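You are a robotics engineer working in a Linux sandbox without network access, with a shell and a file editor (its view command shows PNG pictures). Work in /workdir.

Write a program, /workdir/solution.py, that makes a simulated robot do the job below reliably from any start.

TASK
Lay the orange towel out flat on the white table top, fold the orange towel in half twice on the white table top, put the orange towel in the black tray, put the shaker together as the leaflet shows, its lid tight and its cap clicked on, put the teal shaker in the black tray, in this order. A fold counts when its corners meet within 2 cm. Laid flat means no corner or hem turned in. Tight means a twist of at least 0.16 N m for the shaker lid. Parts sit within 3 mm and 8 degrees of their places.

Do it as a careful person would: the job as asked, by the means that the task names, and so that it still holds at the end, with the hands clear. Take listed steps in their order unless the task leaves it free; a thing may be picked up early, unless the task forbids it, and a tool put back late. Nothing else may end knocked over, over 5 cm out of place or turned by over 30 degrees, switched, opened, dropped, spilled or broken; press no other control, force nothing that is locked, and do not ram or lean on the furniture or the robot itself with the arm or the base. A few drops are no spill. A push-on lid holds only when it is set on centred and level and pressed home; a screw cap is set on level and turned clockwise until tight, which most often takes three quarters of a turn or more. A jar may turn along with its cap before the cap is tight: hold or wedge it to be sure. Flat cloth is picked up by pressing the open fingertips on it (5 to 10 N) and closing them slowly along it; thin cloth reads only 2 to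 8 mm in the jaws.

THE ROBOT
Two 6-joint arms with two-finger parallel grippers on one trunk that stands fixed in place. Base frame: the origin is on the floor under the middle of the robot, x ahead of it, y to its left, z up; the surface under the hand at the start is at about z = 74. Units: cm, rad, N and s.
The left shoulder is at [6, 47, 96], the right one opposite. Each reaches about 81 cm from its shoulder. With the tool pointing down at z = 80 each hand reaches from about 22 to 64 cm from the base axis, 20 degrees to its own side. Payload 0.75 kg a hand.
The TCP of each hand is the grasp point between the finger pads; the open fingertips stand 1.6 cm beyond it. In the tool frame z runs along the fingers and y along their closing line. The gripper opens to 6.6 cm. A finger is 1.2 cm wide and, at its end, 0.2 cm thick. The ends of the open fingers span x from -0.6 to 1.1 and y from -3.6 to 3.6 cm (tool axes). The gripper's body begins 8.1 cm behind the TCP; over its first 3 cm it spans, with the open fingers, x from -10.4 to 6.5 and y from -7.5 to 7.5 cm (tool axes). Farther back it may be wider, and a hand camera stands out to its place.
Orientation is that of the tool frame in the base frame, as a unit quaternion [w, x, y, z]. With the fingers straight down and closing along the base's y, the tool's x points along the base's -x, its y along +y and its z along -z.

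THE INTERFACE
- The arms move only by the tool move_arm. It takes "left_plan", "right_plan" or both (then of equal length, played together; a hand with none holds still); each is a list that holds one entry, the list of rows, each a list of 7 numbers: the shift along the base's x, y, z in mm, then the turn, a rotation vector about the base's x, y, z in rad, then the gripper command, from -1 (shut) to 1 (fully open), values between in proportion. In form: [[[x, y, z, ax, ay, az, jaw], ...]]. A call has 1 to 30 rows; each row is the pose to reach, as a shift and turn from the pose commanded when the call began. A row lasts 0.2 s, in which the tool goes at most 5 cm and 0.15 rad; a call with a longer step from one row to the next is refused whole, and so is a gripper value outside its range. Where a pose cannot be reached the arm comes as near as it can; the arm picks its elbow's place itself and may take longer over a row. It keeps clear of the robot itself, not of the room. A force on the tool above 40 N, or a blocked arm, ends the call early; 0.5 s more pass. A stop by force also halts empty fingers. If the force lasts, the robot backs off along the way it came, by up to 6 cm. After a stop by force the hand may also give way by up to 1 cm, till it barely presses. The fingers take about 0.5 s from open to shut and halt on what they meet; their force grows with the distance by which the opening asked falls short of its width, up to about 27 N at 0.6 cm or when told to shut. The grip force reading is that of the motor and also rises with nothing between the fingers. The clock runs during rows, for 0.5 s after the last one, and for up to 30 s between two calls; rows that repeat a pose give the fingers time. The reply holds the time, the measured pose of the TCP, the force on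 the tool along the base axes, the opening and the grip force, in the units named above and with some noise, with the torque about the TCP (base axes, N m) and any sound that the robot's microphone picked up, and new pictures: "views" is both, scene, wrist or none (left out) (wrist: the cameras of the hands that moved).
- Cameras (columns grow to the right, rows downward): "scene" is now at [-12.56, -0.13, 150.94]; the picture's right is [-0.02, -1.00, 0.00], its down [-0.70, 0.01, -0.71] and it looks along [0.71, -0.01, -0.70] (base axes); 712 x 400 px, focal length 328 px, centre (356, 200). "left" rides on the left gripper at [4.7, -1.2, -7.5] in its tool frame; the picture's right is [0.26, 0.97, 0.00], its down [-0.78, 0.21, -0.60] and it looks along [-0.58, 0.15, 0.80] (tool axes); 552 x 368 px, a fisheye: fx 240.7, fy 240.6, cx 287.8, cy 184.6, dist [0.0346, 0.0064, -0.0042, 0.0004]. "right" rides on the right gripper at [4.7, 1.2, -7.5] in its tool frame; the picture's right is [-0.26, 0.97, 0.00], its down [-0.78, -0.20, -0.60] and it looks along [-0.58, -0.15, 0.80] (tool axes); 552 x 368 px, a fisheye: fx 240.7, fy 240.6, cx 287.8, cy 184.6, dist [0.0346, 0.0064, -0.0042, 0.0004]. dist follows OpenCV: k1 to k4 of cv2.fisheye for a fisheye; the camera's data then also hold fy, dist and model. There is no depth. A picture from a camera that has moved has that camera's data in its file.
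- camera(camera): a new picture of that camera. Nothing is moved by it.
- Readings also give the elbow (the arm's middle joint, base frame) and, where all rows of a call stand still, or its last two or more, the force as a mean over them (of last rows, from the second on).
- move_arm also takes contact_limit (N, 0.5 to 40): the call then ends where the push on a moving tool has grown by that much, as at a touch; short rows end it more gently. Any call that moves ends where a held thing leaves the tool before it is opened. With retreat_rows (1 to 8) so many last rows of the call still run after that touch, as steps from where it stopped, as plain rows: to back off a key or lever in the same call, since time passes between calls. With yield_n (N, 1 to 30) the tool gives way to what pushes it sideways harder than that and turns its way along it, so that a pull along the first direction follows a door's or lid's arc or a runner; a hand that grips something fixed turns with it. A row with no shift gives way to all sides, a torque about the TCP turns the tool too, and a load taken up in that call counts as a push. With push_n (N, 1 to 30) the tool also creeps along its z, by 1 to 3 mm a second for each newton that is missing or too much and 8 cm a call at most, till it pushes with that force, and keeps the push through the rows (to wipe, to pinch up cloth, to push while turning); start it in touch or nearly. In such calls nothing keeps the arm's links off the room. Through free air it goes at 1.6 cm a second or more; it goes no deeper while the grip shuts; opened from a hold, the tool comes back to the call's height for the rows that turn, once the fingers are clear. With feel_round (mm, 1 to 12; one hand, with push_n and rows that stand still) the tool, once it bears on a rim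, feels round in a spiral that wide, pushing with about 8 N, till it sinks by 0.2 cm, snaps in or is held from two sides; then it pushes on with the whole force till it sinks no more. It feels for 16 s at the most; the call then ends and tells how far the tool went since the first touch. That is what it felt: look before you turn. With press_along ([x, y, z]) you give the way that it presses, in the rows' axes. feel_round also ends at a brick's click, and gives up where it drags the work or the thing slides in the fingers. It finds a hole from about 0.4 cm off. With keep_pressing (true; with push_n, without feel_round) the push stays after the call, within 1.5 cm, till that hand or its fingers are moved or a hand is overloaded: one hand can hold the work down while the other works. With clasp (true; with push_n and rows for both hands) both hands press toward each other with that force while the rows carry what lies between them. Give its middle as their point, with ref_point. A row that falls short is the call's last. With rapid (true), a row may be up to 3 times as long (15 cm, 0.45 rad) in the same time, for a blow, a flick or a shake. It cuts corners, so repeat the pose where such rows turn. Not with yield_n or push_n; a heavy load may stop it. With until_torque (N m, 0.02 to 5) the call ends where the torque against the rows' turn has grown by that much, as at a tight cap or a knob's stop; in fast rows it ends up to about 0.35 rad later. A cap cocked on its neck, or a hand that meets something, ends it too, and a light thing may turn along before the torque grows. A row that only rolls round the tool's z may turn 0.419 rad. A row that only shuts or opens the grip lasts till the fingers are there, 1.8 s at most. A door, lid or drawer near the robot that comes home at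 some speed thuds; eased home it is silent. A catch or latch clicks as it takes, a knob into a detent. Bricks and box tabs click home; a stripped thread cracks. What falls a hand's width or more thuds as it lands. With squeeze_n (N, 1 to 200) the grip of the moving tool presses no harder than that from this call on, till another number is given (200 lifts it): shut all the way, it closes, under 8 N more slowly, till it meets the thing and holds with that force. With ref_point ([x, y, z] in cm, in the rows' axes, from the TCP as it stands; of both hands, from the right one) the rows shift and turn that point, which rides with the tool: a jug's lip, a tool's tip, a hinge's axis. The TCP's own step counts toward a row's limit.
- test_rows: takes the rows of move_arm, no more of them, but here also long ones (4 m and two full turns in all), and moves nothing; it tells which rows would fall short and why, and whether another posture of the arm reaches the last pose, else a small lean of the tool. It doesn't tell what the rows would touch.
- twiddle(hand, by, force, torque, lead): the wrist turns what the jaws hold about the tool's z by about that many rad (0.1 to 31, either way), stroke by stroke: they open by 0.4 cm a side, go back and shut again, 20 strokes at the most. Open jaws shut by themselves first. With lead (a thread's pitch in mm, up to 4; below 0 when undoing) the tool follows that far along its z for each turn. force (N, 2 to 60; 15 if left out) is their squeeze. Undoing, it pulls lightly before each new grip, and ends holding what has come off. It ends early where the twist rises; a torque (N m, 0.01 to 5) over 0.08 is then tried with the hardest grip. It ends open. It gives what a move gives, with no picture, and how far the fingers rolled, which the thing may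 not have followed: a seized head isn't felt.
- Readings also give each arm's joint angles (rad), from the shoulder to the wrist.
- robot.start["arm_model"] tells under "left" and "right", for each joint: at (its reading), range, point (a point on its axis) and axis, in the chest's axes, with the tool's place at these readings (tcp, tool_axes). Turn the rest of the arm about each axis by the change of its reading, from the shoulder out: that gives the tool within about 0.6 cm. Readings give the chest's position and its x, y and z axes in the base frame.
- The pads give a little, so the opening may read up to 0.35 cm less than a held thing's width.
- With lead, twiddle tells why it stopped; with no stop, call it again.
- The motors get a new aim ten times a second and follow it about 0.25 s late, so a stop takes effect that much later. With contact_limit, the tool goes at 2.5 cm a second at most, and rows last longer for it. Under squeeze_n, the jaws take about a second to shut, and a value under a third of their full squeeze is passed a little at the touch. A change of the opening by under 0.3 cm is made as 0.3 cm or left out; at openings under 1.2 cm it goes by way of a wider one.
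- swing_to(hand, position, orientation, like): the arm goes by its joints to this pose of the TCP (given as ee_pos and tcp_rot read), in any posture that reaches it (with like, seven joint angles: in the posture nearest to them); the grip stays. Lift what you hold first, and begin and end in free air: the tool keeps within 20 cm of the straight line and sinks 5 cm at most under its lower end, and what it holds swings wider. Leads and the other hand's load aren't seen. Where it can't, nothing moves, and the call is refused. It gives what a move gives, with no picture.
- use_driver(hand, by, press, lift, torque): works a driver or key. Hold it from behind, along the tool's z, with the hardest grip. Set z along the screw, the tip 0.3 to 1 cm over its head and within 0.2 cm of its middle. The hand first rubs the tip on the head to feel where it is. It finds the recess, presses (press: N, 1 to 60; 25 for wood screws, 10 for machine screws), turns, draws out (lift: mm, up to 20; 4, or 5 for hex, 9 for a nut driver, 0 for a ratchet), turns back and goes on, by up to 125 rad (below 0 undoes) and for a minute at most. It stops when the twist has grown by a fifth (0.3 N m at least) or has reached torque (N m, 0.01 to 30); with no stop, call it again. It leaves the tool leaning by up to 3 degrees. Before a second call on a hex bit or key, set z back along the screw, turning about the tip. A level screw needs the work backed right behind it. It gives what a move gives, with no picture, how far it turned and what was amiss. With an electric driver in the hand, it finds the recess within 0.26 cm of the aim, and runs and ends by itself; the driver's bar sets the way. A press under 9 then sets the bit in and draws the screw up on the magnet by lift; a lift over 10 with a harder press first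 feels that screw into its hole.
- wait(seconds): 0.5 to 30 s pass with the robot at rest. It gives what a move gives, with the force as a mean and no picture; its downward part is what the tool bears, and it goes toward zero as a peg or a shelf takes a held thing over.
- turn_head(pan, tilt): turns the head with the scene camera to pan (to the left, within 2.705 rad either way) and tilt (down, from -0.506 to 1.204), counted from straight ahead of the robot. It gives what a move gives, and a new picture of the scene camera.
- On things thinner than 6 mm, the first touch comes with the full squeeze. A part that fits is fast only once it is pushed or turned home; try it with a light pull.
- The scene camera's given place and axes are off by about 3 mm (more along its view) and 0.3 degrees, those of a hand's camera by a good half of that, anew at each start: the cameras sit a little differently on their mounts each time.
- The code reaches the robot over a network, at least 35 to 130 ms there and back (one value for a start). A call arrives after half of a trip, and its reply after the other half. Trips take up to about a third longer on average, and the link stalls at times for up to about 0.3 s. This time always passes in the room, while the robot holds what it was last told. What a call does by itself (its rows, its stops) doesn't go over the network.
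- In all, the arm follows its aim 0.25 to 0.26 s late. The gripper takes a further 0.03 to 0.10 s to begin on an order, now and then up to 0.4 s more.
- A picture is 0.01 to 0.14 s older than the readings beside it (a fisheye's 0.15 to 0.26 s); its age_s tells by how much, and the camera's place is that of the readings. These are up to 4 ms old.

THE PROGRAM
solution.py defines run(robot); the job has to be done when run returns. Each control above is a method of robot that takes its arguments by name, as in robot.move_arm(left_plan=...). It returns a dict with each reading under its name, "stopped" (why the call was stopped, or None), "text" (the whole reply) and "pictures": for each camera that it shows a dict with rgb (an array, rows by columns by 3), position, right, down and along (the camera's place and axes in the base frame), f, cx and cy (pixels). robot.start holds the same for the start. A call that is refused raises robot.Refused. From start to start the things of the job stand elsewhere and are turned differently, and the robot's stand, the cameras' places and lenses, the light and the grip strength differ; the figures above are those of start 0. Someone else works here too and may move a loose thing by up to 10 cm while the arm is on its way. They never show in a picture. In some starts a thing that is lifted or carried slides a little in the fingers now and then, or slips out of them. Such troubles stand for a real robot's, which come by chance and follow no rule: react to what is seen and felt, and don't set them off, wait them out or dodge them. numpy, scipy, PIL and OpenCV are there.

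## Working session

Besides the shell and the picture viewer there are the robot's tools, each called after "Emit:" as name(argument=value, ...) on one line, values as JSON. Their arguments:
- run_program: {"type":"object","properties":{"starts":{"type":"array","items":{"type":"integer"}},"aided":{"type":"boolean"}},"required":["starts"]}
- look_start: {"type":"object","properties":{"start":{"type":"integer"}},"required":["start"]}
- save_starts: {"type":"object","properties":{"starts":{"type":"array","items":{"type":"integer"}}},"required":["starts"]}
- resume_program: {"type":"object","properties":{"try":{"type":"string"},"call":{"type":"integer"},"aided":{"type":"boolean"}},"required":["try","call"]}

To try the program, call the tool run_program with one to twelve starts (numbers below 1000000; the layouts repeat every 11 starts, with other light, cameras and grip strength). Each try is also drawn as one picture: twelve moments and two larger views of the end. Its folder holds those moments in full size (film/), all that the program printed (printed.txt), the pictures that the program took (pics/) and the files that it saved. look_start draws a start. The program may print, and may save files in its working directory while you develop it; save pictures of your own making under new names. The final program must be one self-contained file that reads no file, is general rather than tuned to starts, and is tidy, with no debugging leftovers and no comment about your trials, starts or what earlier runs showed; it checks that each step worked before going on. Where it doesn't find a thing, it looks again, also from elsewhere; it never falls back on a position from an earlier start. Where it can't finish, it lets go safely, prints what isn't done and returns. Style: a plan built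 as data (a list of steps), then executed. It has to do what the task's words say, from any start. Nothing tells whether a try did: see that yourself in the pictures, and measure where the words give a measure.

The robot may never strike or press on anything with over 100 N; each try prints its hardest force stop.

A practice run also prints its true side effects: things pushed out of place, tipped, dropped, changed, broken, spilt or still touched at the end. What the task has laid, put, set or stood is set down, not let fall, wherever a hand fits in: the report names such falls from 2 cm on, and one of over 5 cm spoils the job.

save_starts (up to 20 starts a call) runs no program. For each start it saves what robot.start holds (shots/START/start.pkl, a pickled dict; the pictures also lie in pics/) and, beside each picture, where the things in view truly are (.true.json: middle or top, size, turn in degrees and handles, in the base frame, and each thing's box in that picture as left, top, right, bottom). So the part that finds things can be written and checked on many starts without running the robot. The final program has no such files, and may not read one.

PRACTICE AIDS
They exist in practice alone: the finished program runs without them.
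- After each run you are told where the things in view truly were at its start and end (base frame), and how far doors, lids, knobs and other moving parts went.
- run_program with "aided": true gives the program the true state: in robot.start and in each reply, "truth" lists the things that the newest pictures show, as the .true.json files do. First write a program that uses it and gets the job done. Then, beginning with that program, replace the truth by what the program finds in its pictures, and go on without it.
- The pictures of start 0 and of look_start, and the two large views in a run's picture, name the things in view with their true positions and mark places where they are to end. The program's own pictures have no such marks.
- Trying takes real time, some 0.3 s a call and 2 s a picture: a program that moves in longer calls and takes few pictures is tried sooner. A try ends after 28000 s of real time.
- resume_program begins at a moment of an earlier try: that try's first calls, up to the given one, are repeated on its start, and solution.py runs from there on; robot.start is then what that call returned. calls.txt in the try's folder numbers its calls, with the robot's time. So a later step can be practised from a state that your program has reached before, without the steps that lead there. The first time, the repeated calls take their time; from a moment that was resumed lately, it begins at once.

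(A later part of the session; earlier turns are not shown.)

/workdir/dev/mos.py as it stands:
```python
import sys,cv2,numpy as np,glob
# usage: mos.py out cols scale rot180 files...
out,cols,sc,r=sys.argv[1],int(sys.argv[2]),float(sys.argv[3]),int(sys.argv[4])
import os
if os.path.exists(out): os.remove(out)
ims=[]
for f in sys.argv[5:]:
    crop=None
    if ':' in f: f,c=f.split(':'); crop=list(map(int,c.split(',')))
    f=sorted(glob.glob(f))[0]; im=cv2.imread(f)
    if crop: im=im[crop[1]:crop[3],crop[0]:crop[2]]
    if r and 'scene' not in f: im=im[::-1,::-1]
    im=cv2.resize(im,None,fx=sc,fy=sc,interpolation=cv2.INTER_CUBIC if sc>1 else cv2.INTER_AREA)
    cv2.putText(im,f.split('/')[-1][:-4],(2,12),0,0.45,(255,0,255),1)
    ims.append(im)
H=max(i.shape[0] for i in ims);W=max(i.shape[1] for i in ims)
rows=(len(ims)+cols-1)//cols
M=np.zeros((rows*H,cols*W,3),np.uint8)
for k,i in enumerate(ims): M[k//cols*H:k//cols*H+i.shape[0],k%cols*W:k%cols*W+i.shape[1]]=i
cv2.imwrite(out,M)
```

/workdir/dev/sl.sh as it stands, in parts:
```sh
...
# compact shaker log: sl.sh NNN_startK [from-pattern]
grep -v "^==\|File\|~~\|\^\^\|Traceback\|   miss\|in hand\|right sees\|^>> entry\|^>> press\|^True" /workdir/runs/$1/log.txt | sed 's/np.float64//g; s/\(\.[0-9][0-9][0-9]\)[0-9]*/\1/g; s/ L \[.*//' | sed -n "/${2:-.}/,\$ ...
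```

```bash
cd /workdir; python3 tmp/q.py 053 2>/dev/null | grep -E "^==|fold_leng|fold_cros|stow_towe|trailed|P \[\([23]|l9\.|before_op.* A\[" | sed -e 's/<[^>]*>//g' -e 's/sides \[/s[/' -e 's/<.*//' -e 's/  */ /g' | cut -c1-150
```

```text
== 053_start22 VARIANT 12.0 s[14.7 , 27.14, 17.35, 25.78] 
 P [0.35, 0.27] l9.5:0.6 r9.5:4.3 l8.9:-0.7 r12.9:0.4 
 fold_leng c296 B(0.8 0.1 z1.8) C-D(-0.5 1.3 z1.2) 
 P [(2, [37.3, -19.5], 18.0, 0, 4.8, 0.51)] 
 before_op c334 A[31.5 2. 0.3] B(0.7 0.0 z1.2) C(0.6 -0.1 z2.9) D(1.4 -1.3 z4.7) [38.39 -0.34 76.48] lean 5 s[15.01, 21.77, 16.03, 22.65] 
 fold_cros c341 A[31.5 2. 0.3] B(0.5 0.0 z1.0) C(0.2 0.4 z1.8) D(0.3 -0.7 z2.1) 
 P [(3, [39.1, -16.9], 20.0, 0, 5.0, 0.86)] 
 before_op c366 A[ 42.9 -45.4 0.7] B(0.1 0.3 z1.5) C(-0.2 0.2 z2.1) D(0.8 -0.6 z2.4) [ 62.66 -44.73 77.03] lean 4 
 trailed c370 A[ 42.9 -45.4 0.7] B(0.1 0.3 z1.5) C(-0.2 0.2 z2.1) D(0.8 -0.6 z2.4) 
 stow_towe c382 A[ 37.7 -46.4 0.7] B(0.1 0.3 z1.5) C(-0.3 0.2 z2.1) D(0.7 -0.6 z2.4) 
== 053_start23 VARIANT 16.0 s[21.92, 27.47, 21.61, 31.7 ] 
 P [0.34, 0.28] l9.5:3.5 r9.5:4.0 l12.2:-2.1 r12.7:-1.9 
 fold_leng c307 B(-4.7 0.0 z0.5) C-D(-3.1 1.6 z0.3) s[15.29, 45.01, 15.77, 44.17] 
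 P [0.19, 0.28] l9.5:3.6 r9.5:4.2 l12.2:1.8 r12.9:0.5 l13.4:1.5 r12.9:0.5 l13.4:1.2 r12.9:0.5 l13.4:1.2 r12.9:0.3 
 fold_leng c485 B(0.1 0.6 z0.8) C-D(-1.2 1.4 z1.0) 
 P [(2, [40.6, -18.7], 18.0, 0, 4.8, 0.43)] 
 before_op c532 A[31.9 -0.3 0.3] B(0.3 1.0 z1.0) C(-0.2 2.1 z3.4) D(1.3 0.9 z4.3) [38.18 -0.56 76.51] lean 6 s[14.06, 22.38, 15.49, 23.66] 
 fold_cros c539 A[31.8 -0.3 0.3] B(0.4 1.1 z0.7) C(-0.9 2.4 z0.9) D(-0.1 1.7 z1.7) 
 P [(3, [41.4, -17.3], 20.0, 0, 5.0, 0.81)] 
 before_op c564 A[ 46.1 -50.9 0.7] B(-1.0 0.5 z1.2) C(-2.5 -0.6 z1.4) D(-1.5 -0.3 z2.2) [ 61.5 -41. 76.93] lean 8 
 trailed c568 A[ 46.6 -50.9 0.7] B(-1.0 0.4 z1.2) C(-2.5 -0.7 z1.4) D(-1.5 -0.4 z2.2) 
 stow_towe c580 A[ 40.5 -49.6 0.8] B(-1.1 0.5 z1.2) C(-2.6 -0.7 z1.4) D(-1.6 -0.3 z2.2) 
== 053_start24 VARIANT 12.0 s[20.76, 25.98, 14.46, 30.91] 
 P [0.24, 0.45] l9.5:4.3 r9.5:2.2 l12.9:-0.4 r10.7:-0.2 
 fold_leng c206 B(0.6 0.8 z1.0) C-D(0.0 0.6 z1.6) 
 P [(2, [37.4, -20.5], 18.0, 0, 4.8, 0.49)] 
 before_op c254 A[28. -5.2 1. ] B(0.5 0.6 z1.1) C(3.2 1.6 z2.0) D(3.8 -2.3 z5.6) [34.83 -5.75 76.47] lean 17 s[15.32, 21.44, 14.28, 23.59] 
 fold_cros c261 A[28. -5. 1.] B(0.6 0.6 z1.1) C(2.7 1.6 z0.9) D(2.3 -0.7 z5.6) 
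 P [(3, [36.9, -22.8], 20.0, 0, 5.0, 0.8)] 
 before_op c284 A[ 47.1 -50.5 1.2] B(0.4 0.1 z1.7) C(-0.4 2.7 z1.4) D(2.2 0.3 z5.5) [ 66.01 -45.37 76.81] lean 5 
 trailed c288 A[ 46.7 -50.6 1.2] B(0.4 0.1 z1.7) C(-0.4 2.6 z1.3) D(2.1 0.3 z5.4) 
 stow_towe c300 A[ 42.2 -51.9 1.1] B(0.4 0.2 z1.6) C(-0.5 2.7 z1.4) D(2.0 0.7 z5.2) 
== 053_start25 VARIANT 16.0 s[18. , 26.52, 20.38, 25.4 ] 
== 053_start26 VARIANT 12.0 s[19.83, 28.77, 16.51, 25.91] 
 P [0.5, 0.29] l9.5:3.7 r9.5:4.5 l12.3:-1.9 r12.9:-0.2 
 fold_leng c755 B(-4.5 -1.0 z0.6) C-D(0.3 -0.1 z1.2) 
== 053_start27 VARIANT 16.0 s[19.69, 29.42, 14.89, 25.76] 
 P [0.38, 0.44] l9.5:3.9 r9.5:-0.0 l12.5:-0.3 r8.8:-2.0 
 fold_leng c351 B(0.0 0.8 z1.0) C-D(-3.3 1.8 z0.7) s[15.2 , 44.57, 15.02, 44.6 ] 
 P [0.31, 0.3] l9.5:1.3 r9.5:4.2 l9.7:-0.3 r12.9:-0.9 
 fold_leng c430 B(-0.2 1.5 z1.6) C-D(-0.3 1.3 z1.2) 
 P [(2, [35.6, -20.4], 18.0, 0, 4.8, 0.68)] 
 before_op c468 A[29.8 -3.8 0.3] B(0.0 1.3 z1.8) C(1.3 1.8 z4.0) D(2.9 -1.2 z4.8) [35.8 -4.74 76.57] lean 17 s[14.08, 21.46, 14.57, 23.58] 
 fold_cros c475 A[29.8 -3.6 0.3] B(-0.2 1.4 z1.5) C(0.8 2.5 z1.3) D(1.1 0.5 z3.0) 
 P [(3, [36.1, -22.2], 20.0, 0, 5.0, 0.92)] 
 before_op c498 A[ 45.6 -51. 0.7] B(-0.6 -0.3 z1.7) C(-1.3 0.3 z1.8) D(0.2 0.6 z3.1) [ 62.92 -42.63 76.55] lean 2 
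 trailed c502 A[ 45.6 -51. 0.7] B(-0.6 -0.3 z1.7) C(-1.3 0.3 z1.8) D(0.2 0.6 z3.1) 
 stow_towe c514 A[ 41.4 -52.4 0.7] B(-0.6 -0.3 z1.8) C(-1.5 0.4 z1.8) D(0.2 0.7 z3.1) 
== 053_start28 VARIANT 12.0 s[13.92, 26.59, 17.23, 27.05] 
 P [0.35, 0.27] l9.5:3.0 r9.5:3.9 l11.5:0.1 r12.5:-0.2 
 fold_leng c514 B(-0.1 1.6 z1.0) C-D(-0.1 0.9 z1.1) 
 P [(2, [37.8, -17.0], 18.0, 0, 4.8, 0.46)] 
 before_op c561 A[30.6 0.1 0.3] B(-0.1 1.4 z1.0) C(1.1 0.7 z3.3) D(1.3 -0.2 z3.5) [37.29 -0.98 76.15] lean 9 s[14.67, 21.68, 15.5 , 22.92] 
 fold_cros c568 A[30.2 1.6 0.3] B(-0.1 1.4 z1.3) C(0.5 1.3 z1.7) D(0.9 0.1 z2.6) s[14.87, 21.91, 15.67, 23.23] 
== 053_start29 VARIANT 16.0 s[15.49, 27.19, 16.22, 25.77] 
 P [0.34, 0.16] l9.5:3.8 r9.5:3.9 l12.4:1.2 r12.6:-0.4 l13.4:-0.2 r12.6:-0.3 
 fold_leng c211 B(0.4 0.6 z0.8) C-D(-0.5 1.4 z1.8) 
 P [(2, [37.7, -19.2], 18.0, 0, 4.8, 0.63)] 
 before_op c258 A[30.1 -0.3 0.3] B(0.3 0.5 z1.0) C(0.0 0.5 z2.5) D(1.0 -1.0 z4.7) [35.96 -1.64 76.57] lean 12 s[14.11, 21.92, 14.82, 22.63] 
 fold_cros c265 A[30.1 -0.3 0.3] B(0.3 0.6 z0.9) C(-0.8 0.4 z1.8) D(-0.1 -0.5 z2.6) 
 P [(3, [37.5, -19.4], 20.0, 0, 5.0, 0.95)] 
 before_op c290 A[ 35.4 -48.5 0.7] B(0.0 0.3 z1.3) C(-0.5 -0.6 z2.0) D(1.0 -0.9 z2.7) [ 55.48 -44.87 76.89] lean 20 
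 trailed c294 A[ 35.4 -48.5 0.7] B(0.0 0.3 z1.3) C(-0.5 -0.6 z2.0) D(1.0 -0.9 z2.7) 
 stow_towe c306 A[ 31.8 -48.4 0.7] B(-0.1 0.3 z1.3) C(-0.6 -0.6 z2.0) D(1.0 -0.8 z2.7) 
== 053_start30 VARIANT 12.0 s[23.59, 32.69, 11.25, 25.88] 
 P [0.45, 0.29] l9.5:2.5 r9.5:3.4 l11.0:-0.3 r12.0:-0.1 
 fold_leng c297 B(0.1 0.4 z1.1) C-D(0.0 1.3 z1.0) 
 P [(2, [36.4, -15.5], 18.0, 0, 4.8, 0.68)] 
 before_op c335 A[28.4 3.1 0.3] B(0.1 0.2 z0.9) C(0.9 -1.5 z5.5) D(1.1 -2.8 z4.0) [33.87 0.76 76.07] lean 9 s[14.67, 21.43, 14.19, 23.38] 
 fold_cros c342 A[28.5 3.1 0.3] B(0.0 0.2 z0.9) C(0.0 1.0 z1.7) D(0.5 -2.0 z2.9) 
 P [(3, [36.2, -16.0], 20.0, 0, 5.0, 0.84)] 
 before_op c367 A[ 37.5 -45.7 0.7] B(0.9 -0.2 z1.2) C(0.6 -0.4 z1.9) D(3.2 -0.3 z3.0) [ 56.14 -36.26 77.13] lean 20 
 trailed c371 A[ 37.6 -45.7 0.7] B(0.8 -0.2 z1.2) C(0.5 -0.4 z1.9) D(3.1 -0.3 z3.0) 
 stow_towe c383 A[ 32.8 -46.9 0.7] B(0.9 -0.2 z1.2) C(0.6 -0.4 z1.9) D(3.2 -0.4 z2.9) 
== 053_start31 VARIANT 16.0 s[22.86, 27.28, 12.51, 28.41] 
== 053_start32 VARIANT 12.0 s[15.2 , 27.28, 15.95, 26. ] 
 P [0.43, 0.3] l9.5:3.9 r9.5:4.0 l12.5:-1.9 r12.7:-0.1 
 fold_leng c245 B(-1.7 0.0 z1.9) C-D(0.1 0.7 z1.0) 
 P [(2, [37.1, -16.0], 18.0, 0, 4.8, 0.63)] 
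 before_op c282 A[31.2 1.8 0.3] B(-1.7 -0.1 z2.1) C(0.0 0.1 z2.1) D(0.6 -1.5 z2.4) [36.82 -1.49 76.53] lean 11 s[15.12, 21.41, 15.4 , 22.71] 
 fold_cros c289 A[31.2 1.8 0.3] B(-2.0 0.0 z1.7) C(-0.4 0.1 z1.5) D(-1.2 -1.6 z1.9) 
 P [(3, [38.5, -17.6], 20.0, 0, 5.0, 0.79)] 
 before_op c314 A[ 39.4 -43.6 0.7] B(-0.2 -2.2 z2.0) C(0.8 -1.4 z1.8) D(2.2 -3.3 z2.0) [ 59.72 -43.22 77.08] lean 10 
 trailed c318 A[ 39.4 -43.6 0.7] B(-0.3 -2.2 z2.0) C(0.8 -1.4 z1.8) D(2.2 -3.3 z2.0) 
 stow_towe c330 A[ 35.7 -44. 0.7] B(-0.3 -2.2 z1.9) C(0.7 -1.4 z1.8) D(2.2 -3.3 z2.0) 
== 053_start33 VARIANT 16.0 s[15.7 , 27.48, 16.13, 26.01] 
 P [0.26, 0.33] l9.5:2.9 r9.5:5.2 l11.4:-0.2 r12.9:0.1 
 fold_leng c294 B(1.3 2.0 z1.0) C-D(-1.6 1.5 z0.9) 
 P [(2, [34.8, -21.3], 18.0, 3, 4.8, 0.43)] 
 before_op c333 A[27.4 2.1 0.5] B(1.4 1.9 z1.6) C(3.2 1.3 z4.3) D(4.6 -0.1 z4.1) [35.89 0.92 76.42] lean 5 s[16.79, 21.65, 15.07, 23.14] 
 fold_cros c340 A[27.2 2. 0.5] B(1.3 2.0 z1.0) C(2.6 2.7 z1.4) D(3.9 1.8 z2.0) 
 P [(3, [36.1, -16.2], 20.0, 0, 5.0, 0.89)] 
 before_op c365 A[ 43.6 -48.4 1.1] B(-1.3 1.4 z1.4) C(-1.4 3.0 z1.9) D(0.0 3.4 z2.5) [ 62.68 -44.71 77.01] lean 4 
 trailed c369 A[ 43.6 -48.4 1.1] B(-1.3 1.4 z1.4) C(-1.5 3.0 z1.9) D(0.0 3.4 z2.5) 
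 stow_towe c381 A[ 38.5 -47.9 1.1] B(-1.3 1.4 z1.4) C(-1.4 3.0 z1.8) D(0.0 3.4 z2.4) 
```

```bash
cd /workdir && python3 dev/mos.py tmp/m.png 6 0.85 0 $(for k in 22 23 24 27 28 29 30 32 33; do for s in a c; do echo $(ls runs/053_start$k/v/*close_f2_left_$s.png | head -1):130,10,450,340; done; done)
```

```text
ls: cannot access 'runs/053_start24/v/*close_f2_left_a.png': No such file or directory
ls: cannot access 'runs/053_start27/v/*close_f2_left_a.png': No such file or directory
Traceback (most recent call last):
  File "/workdir/dev/mos.py", line 10, in <module>
    f=sorted(glob.glob(f))[0]; im=cv2.imread(f)
      ~~~~~~~~~~~~~~~~~~~~^^^
IndexError: list index out of range
```

View /workdir/tmp/m.png

```text
The path /workdir/tmp/m.png does not exist. Please provide a valid path.
```

```bash
cd /workdir && grep -c "cannot peer" runs/053_*/log.txt | tr '\n' ' '; python3 dev/mos.py tmp/m.png 5 1.25 0 $(for k in 22 23 24 27 28 29 30 32 33; do f=$(ls runs/053_start$k/v/*close_f2_left_c.png 2>/dev/null| head -1); [ -n "$f" ] && echo $f:170,110,430,330; done)
```

```text
runs/053_start22/log.txt:0 runs/053_start23/log.txt:0 runs/053_start24/log.txt:1 runs/053_start25/log.txt:0 runs/053_start26/log.txt:0 runs/053_start27/log.txt:1 runs/053_start28/log.txt:0 runs/053_start29/log.txt:0 runs/053_start30/log.txt:0 runs/053_start31/log.txt:0 runs/053_start32/log.txt:0 runs/053_start33/log.txt:0 
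```

View /workdir/tmp/m.png

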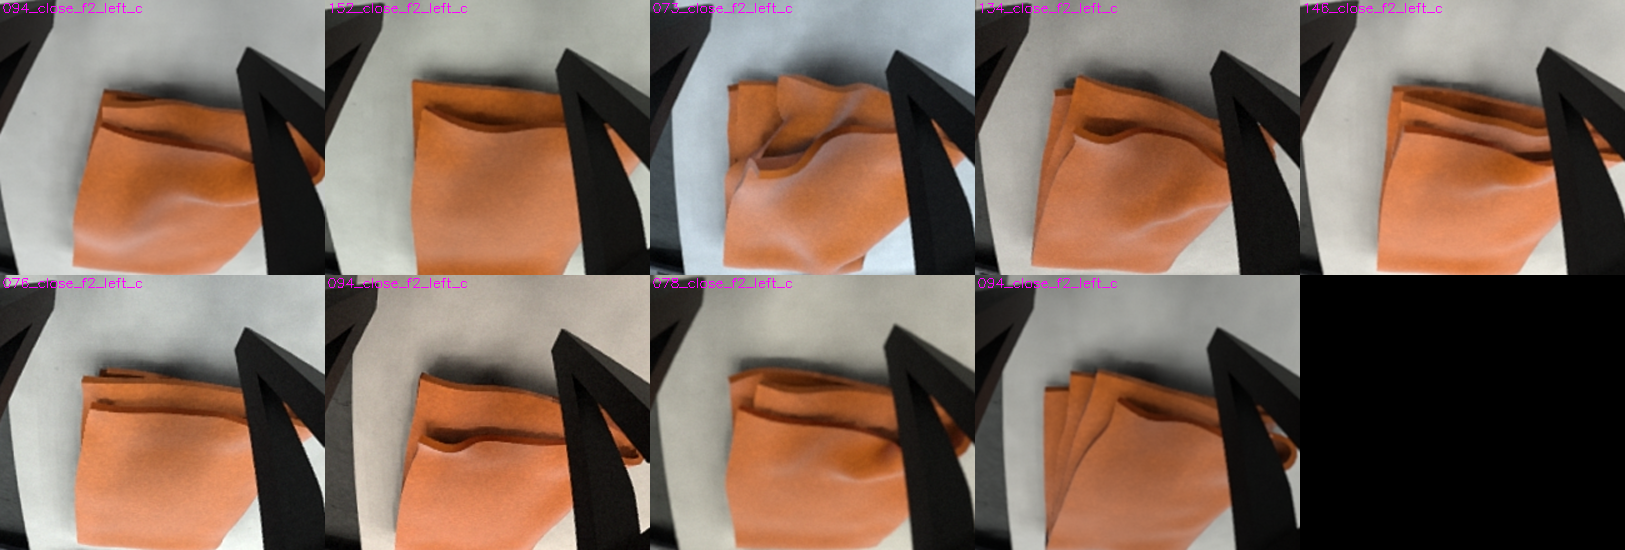

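```bash
cd /workdir && for d in runs/053_start*; do echo "== ${d#runs/053_}"; grep -E "sits |stands|   top |floor|tray \(" $d/log.txt | sed -e 's/  */ /g' -e 's/np.float64//g' -e 's/array//g' | cut -c1-110 | awk '!s[$0]++' | tr '\n' '|'; echo; done | cut -c1-900
```

```text
== start22
 top bottle [36.7 5.37 74. ] ((0.9695629177285185), (0.5992617980490377))| floor 0.027 0.080| top bottle [36.3 5.27 74. ] ((0.954599761051374), (0.510025706940874))| sits ring [ 0.04 -0.19 0. ] [0.35 0.42 0.61 0.41]| top bottle [36.3 5.02 74. ] ((0.9550203527815468), (0.40728569823615324))| sits strainer [-0.08 -0.08 0. ] [0.74 0.95 0.75 0.95]| sits lid [-0.15 -0.04 0. ] [0.86 0.99 0.88 0.99]| top lid [36.23 4.97 88.35] ((0.8711922855865636), (0.9930778739184178))| sits lid [ 0.11 -0.04 0. ] [0.85 0.98 0.88 0.98]| top lid [36.15 4.94 87.66] ((0.8561607114699297), (0.9808138309087076))| sits cap [-0.11 0.08 0. ] [0.81 1. 0.84 1. ]| tray (([ 52.17, -42.72, 74. ]), (-9.246112541550133)) spot [ 64.17 -51.47 74. ] 4.0000012665048175| stands [ 64.9 -52.25 74.4 ] ((0.9696969696969697), (0.42735949098621423)) -4.152915751649262| stands [ 65.03 -52.28 74.4 ] ((0.9719934102141681), (0.427507975895
== start23
 top bottle [36.47 5.06 74. ] ((0.9560767826519887), (0.5552667021643123))| floor 0.032 0.074| top bottle [36.86 4.97 74. ] ((0.8726582278481013), (0.55269791633428))| sits ring [-0.38 0.15 0. ] [0.09 0.29 0.61 0.41]| top bottle [36.51 4.84 74. ] ((0.9620910068982976), (0.4696588324488249))| sits strainer [ 0.04 -0.04 0. ] [0.74 0.97 0.75 0.97]| sits lid [0. 0. 0.] [0.87 1. 0.87 1. ]| top lid [36.23 4.95 88.35] ((0.873663816141101), (0.990258537669457))| sits lid [0.04 0. 0. ] [0.86 1. 0.87 1. ]| top lid [36.31 4.91 87.65] ((0.8711598416646232), (0.998269011369448))| sits cap [0. 0.15 0. ] [0.81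 1. 0.84 1. ]| tray (([ 50.98, -41.54, 74. ]), (6.740054079295874)) spot [ 63.48 -32.79 74. ] 3.69120576505835| tray (([ 50.98, -41.04, 74. ]), (6.740054079295874)) spot [ 64.98 -46.29 74. ] 3.913118960624632| stands [ 63.81 -32.71 74.4 ] ((0.9584086799276673), (0.4893805309734513)) -4.46601691827
== start24
 top bottle [36.56 5.05 74. ] ((0.9638067700284162), (0.5889695123771985))| floor 0.032 0.062| top bottle [36.56 5.1 74. ] ((0.9635515455990158), (0.5511623912047641))| sits ring [-0.04 0.04 0. ] [0.56 0.42 0.63 0.42]| top bottle [36.51 5.16 74. ] ((0.9603538451604572), (0.44801312858984876))| sits strainer [ 0.04 -0.08 0. ] [0.74 0.96 0.75 0.96]| sits lid [ 0.04 -0.08 0. ] [0.87 0.98 0.88 0.98]| top lid [36.46 5.09 88.35] ((0.8729549928721744), (0.9813450970129725))| sits lid [0. 0.04 0. ] [0.86 0.99 0.86 0.99]| top lid [36.33 5.06 87.65] ((0.8579762623214645), (0.9830338207389218))| sits cap [0.08 0.08 0. ] [0.86 0.98 0.86 1. ]| tray (([ 55.68, -44.82, 74. ]), (1.3639327440891975)) spot [ 68.43 -37.82 74. ] 4.25| tray (([ 55.18, -44.82, 74. ]), (1.3639327440891975)) spot [ 68.18 -37.82 74. ] 4.0870631872083205| stands [ 67.47 -36.95 74.4 ] ((0.9627687467226009), (0.5658288450029922)) -
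== start25
 top bottle [36.24 8.72 74. ] ((0.958664546899841), (0.6084642676127724))| floor 0.027 0.079| top bottle [36.29 8.76 74. ] ((0.9610745325256782), (0.540073518770442))| sits ring [0. 0.07 0. ] [0.57 0.42 0.65 0.42]| top bottle [36.44 8.63 74. ] ((0.9390869800108049), (0.41310038697928525))| sits strainer [-0.52 0.41 0. ] [0.72 0.97 0.76 0.97]| top bottle [36.39 8.58 74. ] ((0.5562913907284768), (0.01307698969429289))| top bottle [36.37 8.63 74. ] ((0.3973509933774834), (0.012915181753385602))| top bottle [36.39 8.53 74. ] ((0.4444444444444444), (0.012870275791624107))|
== start26
 top bottle [36.44 9.48 74. ] ((0.9516054248290251), (0.501396278550222))| floor 0.027 0.069| top bottle [36.53 9.4 74. ] ((0.9620988334251239), (0.5564187002167243))| sits ring [ 0. -0.07 0. ] [0.62 0.43 0.67 0.43]| top bottle [36.48 9.3 74. ] ((0.9683105194074629), (0.44726799898238967))| sits strainer [-0.15 0.04 0. ] [0.7 0.97 0.73 0.97]| sits lid [-0.15 0.07 0. ] [0.87 1. 0.89 0.99]| top lid [36.41 9.3 88.35] ((0.8798324958123953), (0.9856377437118619))| sits lid [-0.08 0.04 0. ] [0.87 0.98 0.88 0.98]| top lid [36.28 9.32 87.65] ((0.872543659344547), (0.9798746170834224))| sits cap [-0.08 0.04 0. ] [0.84 1. 0.86 1. ]| tray (([ 49.96, -39.91, 74. ]), (-13.884665608775776)) spot [ 61.21 -42.66 74. ] 5.668804022764608| stands [ 61.02 -42.64 74.4 ] ((0.9592731829573935), (0.5340793489318413)) -6.858667245378136|
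== start27
 top bottle [35.49 4.92 74. ] ((0.9779268076034819), (0.6442935416180928))| floor 0.025 0.062| top bottle [35.42 4.88 74. ] ((0.9604909656008007), (0.5250056573885494))| sits ring [ 0. -0.04 0. ] [0.6 0.41 0.64 0.41]| top bottle [35.42 4.88 74. ] ((0.9555008647066648), (0.41166462122057346))| sits strainer [-0.45 0.38 0. ] [0.72 0.97 0.79 0.97]| top bottle [35.32 4.8 74. ] ((0.3258426966292135), (0.01039294680913178))| top bottle [35.32 4.83 74. ] ((0.44878048780487806), (0.01154506800326641))| top bottle [35.32 4.8 74. ] ((0.36363636363636365), (0.011206067123210142))|
== start28
 top bottle [36.23 5.82 74. ] ((0.968948691409138), (0.5970238989929355))| floor 0.033 0.066| top bottle [36.19 5.77 74. ] ((0.9620382852520896), (0.5264983953508544))| sits ring [ 0.04 -0.11 0. ] [0.49 0.42 0.64 0.41]| top bottle [36.21 5.69 74. ] ((0.9486984740730512), (0.40829276773296247))| sits strainer [-0.08 0.11 0. ] [0.73 0.96 0.75 0.97]| sits lid [-0.04 0.08 0. ] [0.87 1. 0.88 1. ]| top lid [36.31 5.7 88.35] ((0.8817497617247839), (0.9901964344068843))| sits lid [0. 0.04 0. ] [0.86 0.98 0.87 0.98]| top lid [35.91 5.92 87.65] ((0.8704242462994342), (0.9800656246692305))| sits cap [-0.04 0.08 0. ] [0.84 1. 0.86 1. ]| tray (([ 59.18, -39.69, 74. ]), (3.9909063510759495)) spot [ 70.68 -38.94 74. ] 5.725687637099659| tray (([ 58.68, -39.69, 74. ]), (3.9909063510759495)) spot [ 70.18 -38.94 74. ] 5.725687637099659| stands [ 70.29 -38.9 74.4 ] ((0.9706498951781971), (0.585546633724521
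== start29
 top bottle [35.93 4.98 74. ] ((0.9668836140888208), (0.6030368763557483))| floor 0.036 0.075| top bottle [35.98 4.98 74. ] ((0.9582860092927207), (0.5313333895115305))| sits ring [-0.08 -0.04 0. ] [0.56 0.41 0.65 0.41]| top bottle [36.02 4.87 74. ] ((0.9533654798863862), (0.41229555993668954))| sits strainer [-0.56 0.38 0. ] [0.7 0.96 0.78 0.96]| top bottle [35.91 4.82 74. ] ((0.37735849056603776), (0.019709929341762737))| top bottle [35.93 4.72 74. ] ((0.3470715835140998), (0.013367743432117381))| top bottle [35.94 4.77 74. ] ((0.3253968253968254), (0.014306395299327259))|
== start30
 top bottle [36. 9.09 74. ] ((0.9842357779300891), (0.46793745607870696))| floor 0.026 0.053| top bottle [36.02 9.14 74. ] ((0.9863365716076465), (0.46877400295420973))| sits ring [-0.11 0.04 0. ] [0.47 0.43 0.62 0.44]| top bottle [35.95 9.2 74. ] ((0.9897277025925322), (0.3556499970891308))| sits strainer [-0.08 0. 0. ] [0.75 0.94 0.77 0.94]| sits lid [ 0. -0.07 0. ] [0.86 0.98 0.87 0.99]| top lid [35.85 9.15 88.35] ((0.8708733238036893), (0.985546282245827))| sits lid [0. 0. 0.] [0.86 0.99 0.86 0.99]| top lid [35.64 9.23 87.65] ((0.8614717181083588), (0.9877971650731054))| sits cap [0.08 0.11 0. ] [0.85 0.98 0.87 0.99]| tray (([ 45.41, -38.35, 74. ]), (7.594644972745854)) spot [ 57.41 -30.1 74. ] 4.264914316505514| stands [ 57.37 -30.44 74.4 ] ((0.9382273948075202), (0.4133974833456699)) -5.355907199349181| stands [ 57.37 -30.41 74.4 ] ((0.9382716049382716), (0.42)) -5.351777082229081|
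== start31
 top bottle [36.19 4.53 74. ] ((0.9474006740884485), (0.5907501686806109))| floor 0.021 0.089| top bottle [36.09 4.69 74. ] ((0.9668366033266389), (0.5894277728291919))| sits ring [ 0. -0.04 0. ] [0.59 0.42 0.6 0.42]| top bottle [36.12 4.67 74. ] ((0.9533012253856002), (0.4924371797999512))| sits strainer [-0.45 0.34 0. ] [0.73 0.97 0.78 0.97]| top bottle [35.97 4.67 74. ] ((0.2542056074766355), (0.015547805870386516))| top bottle [35.92 4.62 74. ] ((0.28733459357277885), (0.01595295536791315))| top bottle [35.94 4.67 74. ] ((0.30985915492957744), (0.01642567958357432))|
== start32
 top bottle [35.66 5.65 74. ] ((0.9739484935865567), (0.5882387619749447))| floor 0.026 0.078| top bottle [35.96 6.38 74. ] ((0.892676306311009), (0.5458862711237202))| top bottle [36.56 5.58 74. ] ((0.8933649289099526), (0.5542078853046595))| top bottle [36.51 5.2 74. ] ((0.9256992564867735), (0.53695658267231))| top bottle [36.57 5.04 74. ] ((0.9374169817104322), (0.5313453928773318))|
== start33
 top bottle [36.33 5.4 74. ] ((0.9719448665074886), (0.5507338864071474))| floor 0.026 0.061| top bottle [36.18 5.48 74. ] ((0.9748547097071177), (0.5035365245208816))| sits ring [ 0.19 -0.08 0. ] [0.38 0.44 0.61 0.43]| top bottle [35.98 5.58 74. ] ((0.964199155183159), (0.40913144797030987))| sits strainer [ 0. -0.04 0. ] [0.73 0.99 0.73 0.99]| sits lid [ 0.04 -0.08 0. ] [0.87 0.98 0.88 0.99]| top lid [36.15 5.48 88.35] ((0.8777539885351199), (0.988904193449648))| sits lid [0.08 0.08 0. ] [0.83 0.98 0.86 0.98]| top lid [36.05 5.72 87.65] ((0.8636348414319681), (0.9795138244572277))| sits cap [0. 0. 0.] [0.86 0.99 0.86 0.99]| tray (([ 52.09, -42.68, 74. ]), (-9.462322451960972)) spot [ 64.09 -51.18 74. ] 4.00780488547035| tray (([ 52.09, -42.68, 74. ]), (-9.462322451960972)) spot [ 64.09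 -51.68 74. ] 3.9336819988692273| stands [ 65.26 -51.45 74.4 ] ((0.9384934346924672), (0.4550348321722
```

```bash
cd /workdir && cat dev/sl.sh; grep -n "CHECK strainer" runs/053_start*/log.txt | cut -c1-80; ls runs/053_start25/v | sed -n 28,60p | tr '\n' ' '
```

```text
#!/bin/sh
# compact shaker log: sl.sh NNN_startK [from-pattern]
grep -v "^==\|File\|~~\|\^\^\|Traceback\|   miss\|in hand\|right sees\|^>> entry\|^>> press\|^True" /workdir/runs/$1/log.txt | sed 's/np.float64//g; s/\(\.[0-9][0-9][0-9]\)[0-9]*/\1/g; s/ L \[.*//' | sed -n "/${2:-.}/,\$p" | cut -c1-170
runs/053_start22/log.txt:177:CHECK strainer True c575 t1002
runs/053_start23/log.txt:308:CHECK strainer True c859 t1515
runs/053_start24/log.txt:163:CHECK strainer True c486 t835
runs/053_start25/log.txt:115:CHECK strainer False c333 t464
runs/053_start26/log.txt:84:CHECK strainer True c299 t454
runs/053_start27/log.txt:233:CHECK strainer False c724 t1272
runs/053_start28/log.txt:76:CHECK strainer True c220 t330
runs/053_start29/log.txt:151:CHECK strainer False c504 t865
runs/053_start30/log.txt:173:CHECK strainer True c566 t989
runs/053_start31/log.txt:92:CHECK strainer False c302 t441
runs/053_start33/log.txt:214:CHECK strainer True c618 t1089
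014_left_c82.png 015_left_c96.pkl 015_left_c96.png 016_make_room_scene.pkl 016_make_room_scene.png 017_scene_c100.pkl 017_scene_c100.png 018_left_c102.pkl 018_left_c102.png 019_left_c106.pkl 019_left_c106.png 020_left_c120.pkl 020_left_c120.png 021_scene_c123.pkl 021_scene_c123.png 022_left_c125.pkl 022_left_c125.png 023_left_c128.pkl 023_left_c128.png 024_left_c143.pkl 024_left_c143.png 025_scene_c146.pkl 025_scene_c146.png 026_stand_bottle_scene.pkl 026_stand_bottle_scene.png 027_scene_c148.pkl 027_scene_c148.png 028_right_c155.pkl 028_right_c155.png 029_right_c160.pkl 029_right_c160.png 030_right_c165.pkl 030_right_c165.png 
```

```bash
cd /workdir; wc -l src/*.py; cat src/i_plan.py
```

```text
   170 src/a_core.py
   410 src/b_rig.py
   231 src/c_see.py
   230 src/d_bench.py
   197 src/e_parts.py
   153 src/f_towel.py
   536 src/g_cloth.py
   413 src/h_shaker.py
   108 src/i_plan.py
  2448 total


# ---------------------------------------------------------------- the plan

class Job:
    """The robot, the bench, and how far the work has got."""

    def __init__(self, robot):
        self.rig = Rig(robot)
        self.bench = Bench(self.rig)
        self.twists = {}          # arm: how far its hand is turned against the corner that it holds
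        self.relaid = 0           # how often in a row the towel was laid anew from a hem
        self.held = None          # the part in the left hand, its foot and its axes in the tool frame
        self.fitted = []
        self.mouth = None         # the bottle's mouth in the frame of the right hand, which holds it
        self.eye = None           # the bearing that the ring's eye is to have
        self.empty = None         # how bright the empty bottle's floor looks
        self.screwed = 0.0        # how far the lid has been turned
        self.twist = 0.0          # the twist that it took in the end

    def loose(self):
        return [part for part in PARTS if part not in self.fitted]


def parts_found(job):
    find_loose(job)
    return all(part in job.bench.places for part in PARTS)


def has_room(job):
    return parts_found(job) and not in_the_way(job.bench, PARTS, 0.6)


def drop_part(job):
    """Stand the part that the left hand still holds on the table, and open that hand."""
    rig, arm = job.rig, job.rig.left
    if job.held and holds(arm, job.held[0]):
        set_aside(job)
    job.held = None
    rig.grip([arm], FULL_OPENING, rows=4)
    job.bench.rise(arm)


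# A step is tried until its check holds, and `tidy` frees the hands after a try that broke off.
# If a failed try has also undone the step before, the work goes back to the step numbered `back`.
Step = collections.namedtuple("Step", "name do check tidy tries back", defaults=(4, None))


def fitting(part):
    return Step(f"put the {part.name} in its place", functools.partial(fit, part=part),
                functools.partial(sits, part=part), drop_part)


PLAN = [
    Step("find the table, the tray and the parts", calibrate, parts_found, drop_part, 2),
    Step("clear a stretch of the table", make_room, has_room, drop_part, 12),
    Step("lay the towel out flat", spread, is_flat, drop_cloth, 20),
    Step("fold the towel lengthwise", fold_lengthwise, is_strip, drop_cloth, 8, back=1),
    Step("fold the towel crosswise", fold_crosswise, is_folded, drop_cloth, 6, back=1),
    Step("put the towel in the tray", stow_towel, towel_in_tray, drop_cloth, 4, back=1),
    Step("stand the bottle within reach of both hands", stand_bottle, at_site, drop_part),
    fitting(BALL),
    fitting(RING),
    fitting(STRAINER),
    fitting(LID),
    Step("screw the lid tight", screw_lid, lid_is_tight, drop_part, 3),
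    fitting(CAP),
    Step("put the shaker in the tray", stow_shaker, shaker_in_tray, drop_shaker, 3),
]


def attempt(job, *actions):
    """Do these in turn; give what the last one tells, or None if one of them breaks off."""
    try:
        return [action(job) for action in actions][-1]
    except Trouble as trouble:
        print(f"trouble: {trouble}")
        return None


def execute(job, plan, index=0):
    """Work through the plan; give the steps that are not done."""
    tried = collections.Counter()
    while index < len(plan) and tried[index] < plan[index].tries:
        step = plan[index]
        tried[index] += 1
        if attempt(job, step.do, step.check):
            print(f"done: {step.name}")
            index += 1
        else:
            attempt(job, step.tidy)
            if step.back is not None and not attempt(job, plan[index - 1].check):
                index = step.back
    return plan[index:]


def clear_hands(job):
    if has_bottle(job):
        release_bottle(job)
    job.bench.park(*job.rig.arms)


def run(robot):
    job = Job(robot)
    left_over = execute(job, PLAN)
    attempt(job, clear_hands)
    for step in left_over:
        print(f"not done: {step.name}")
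```

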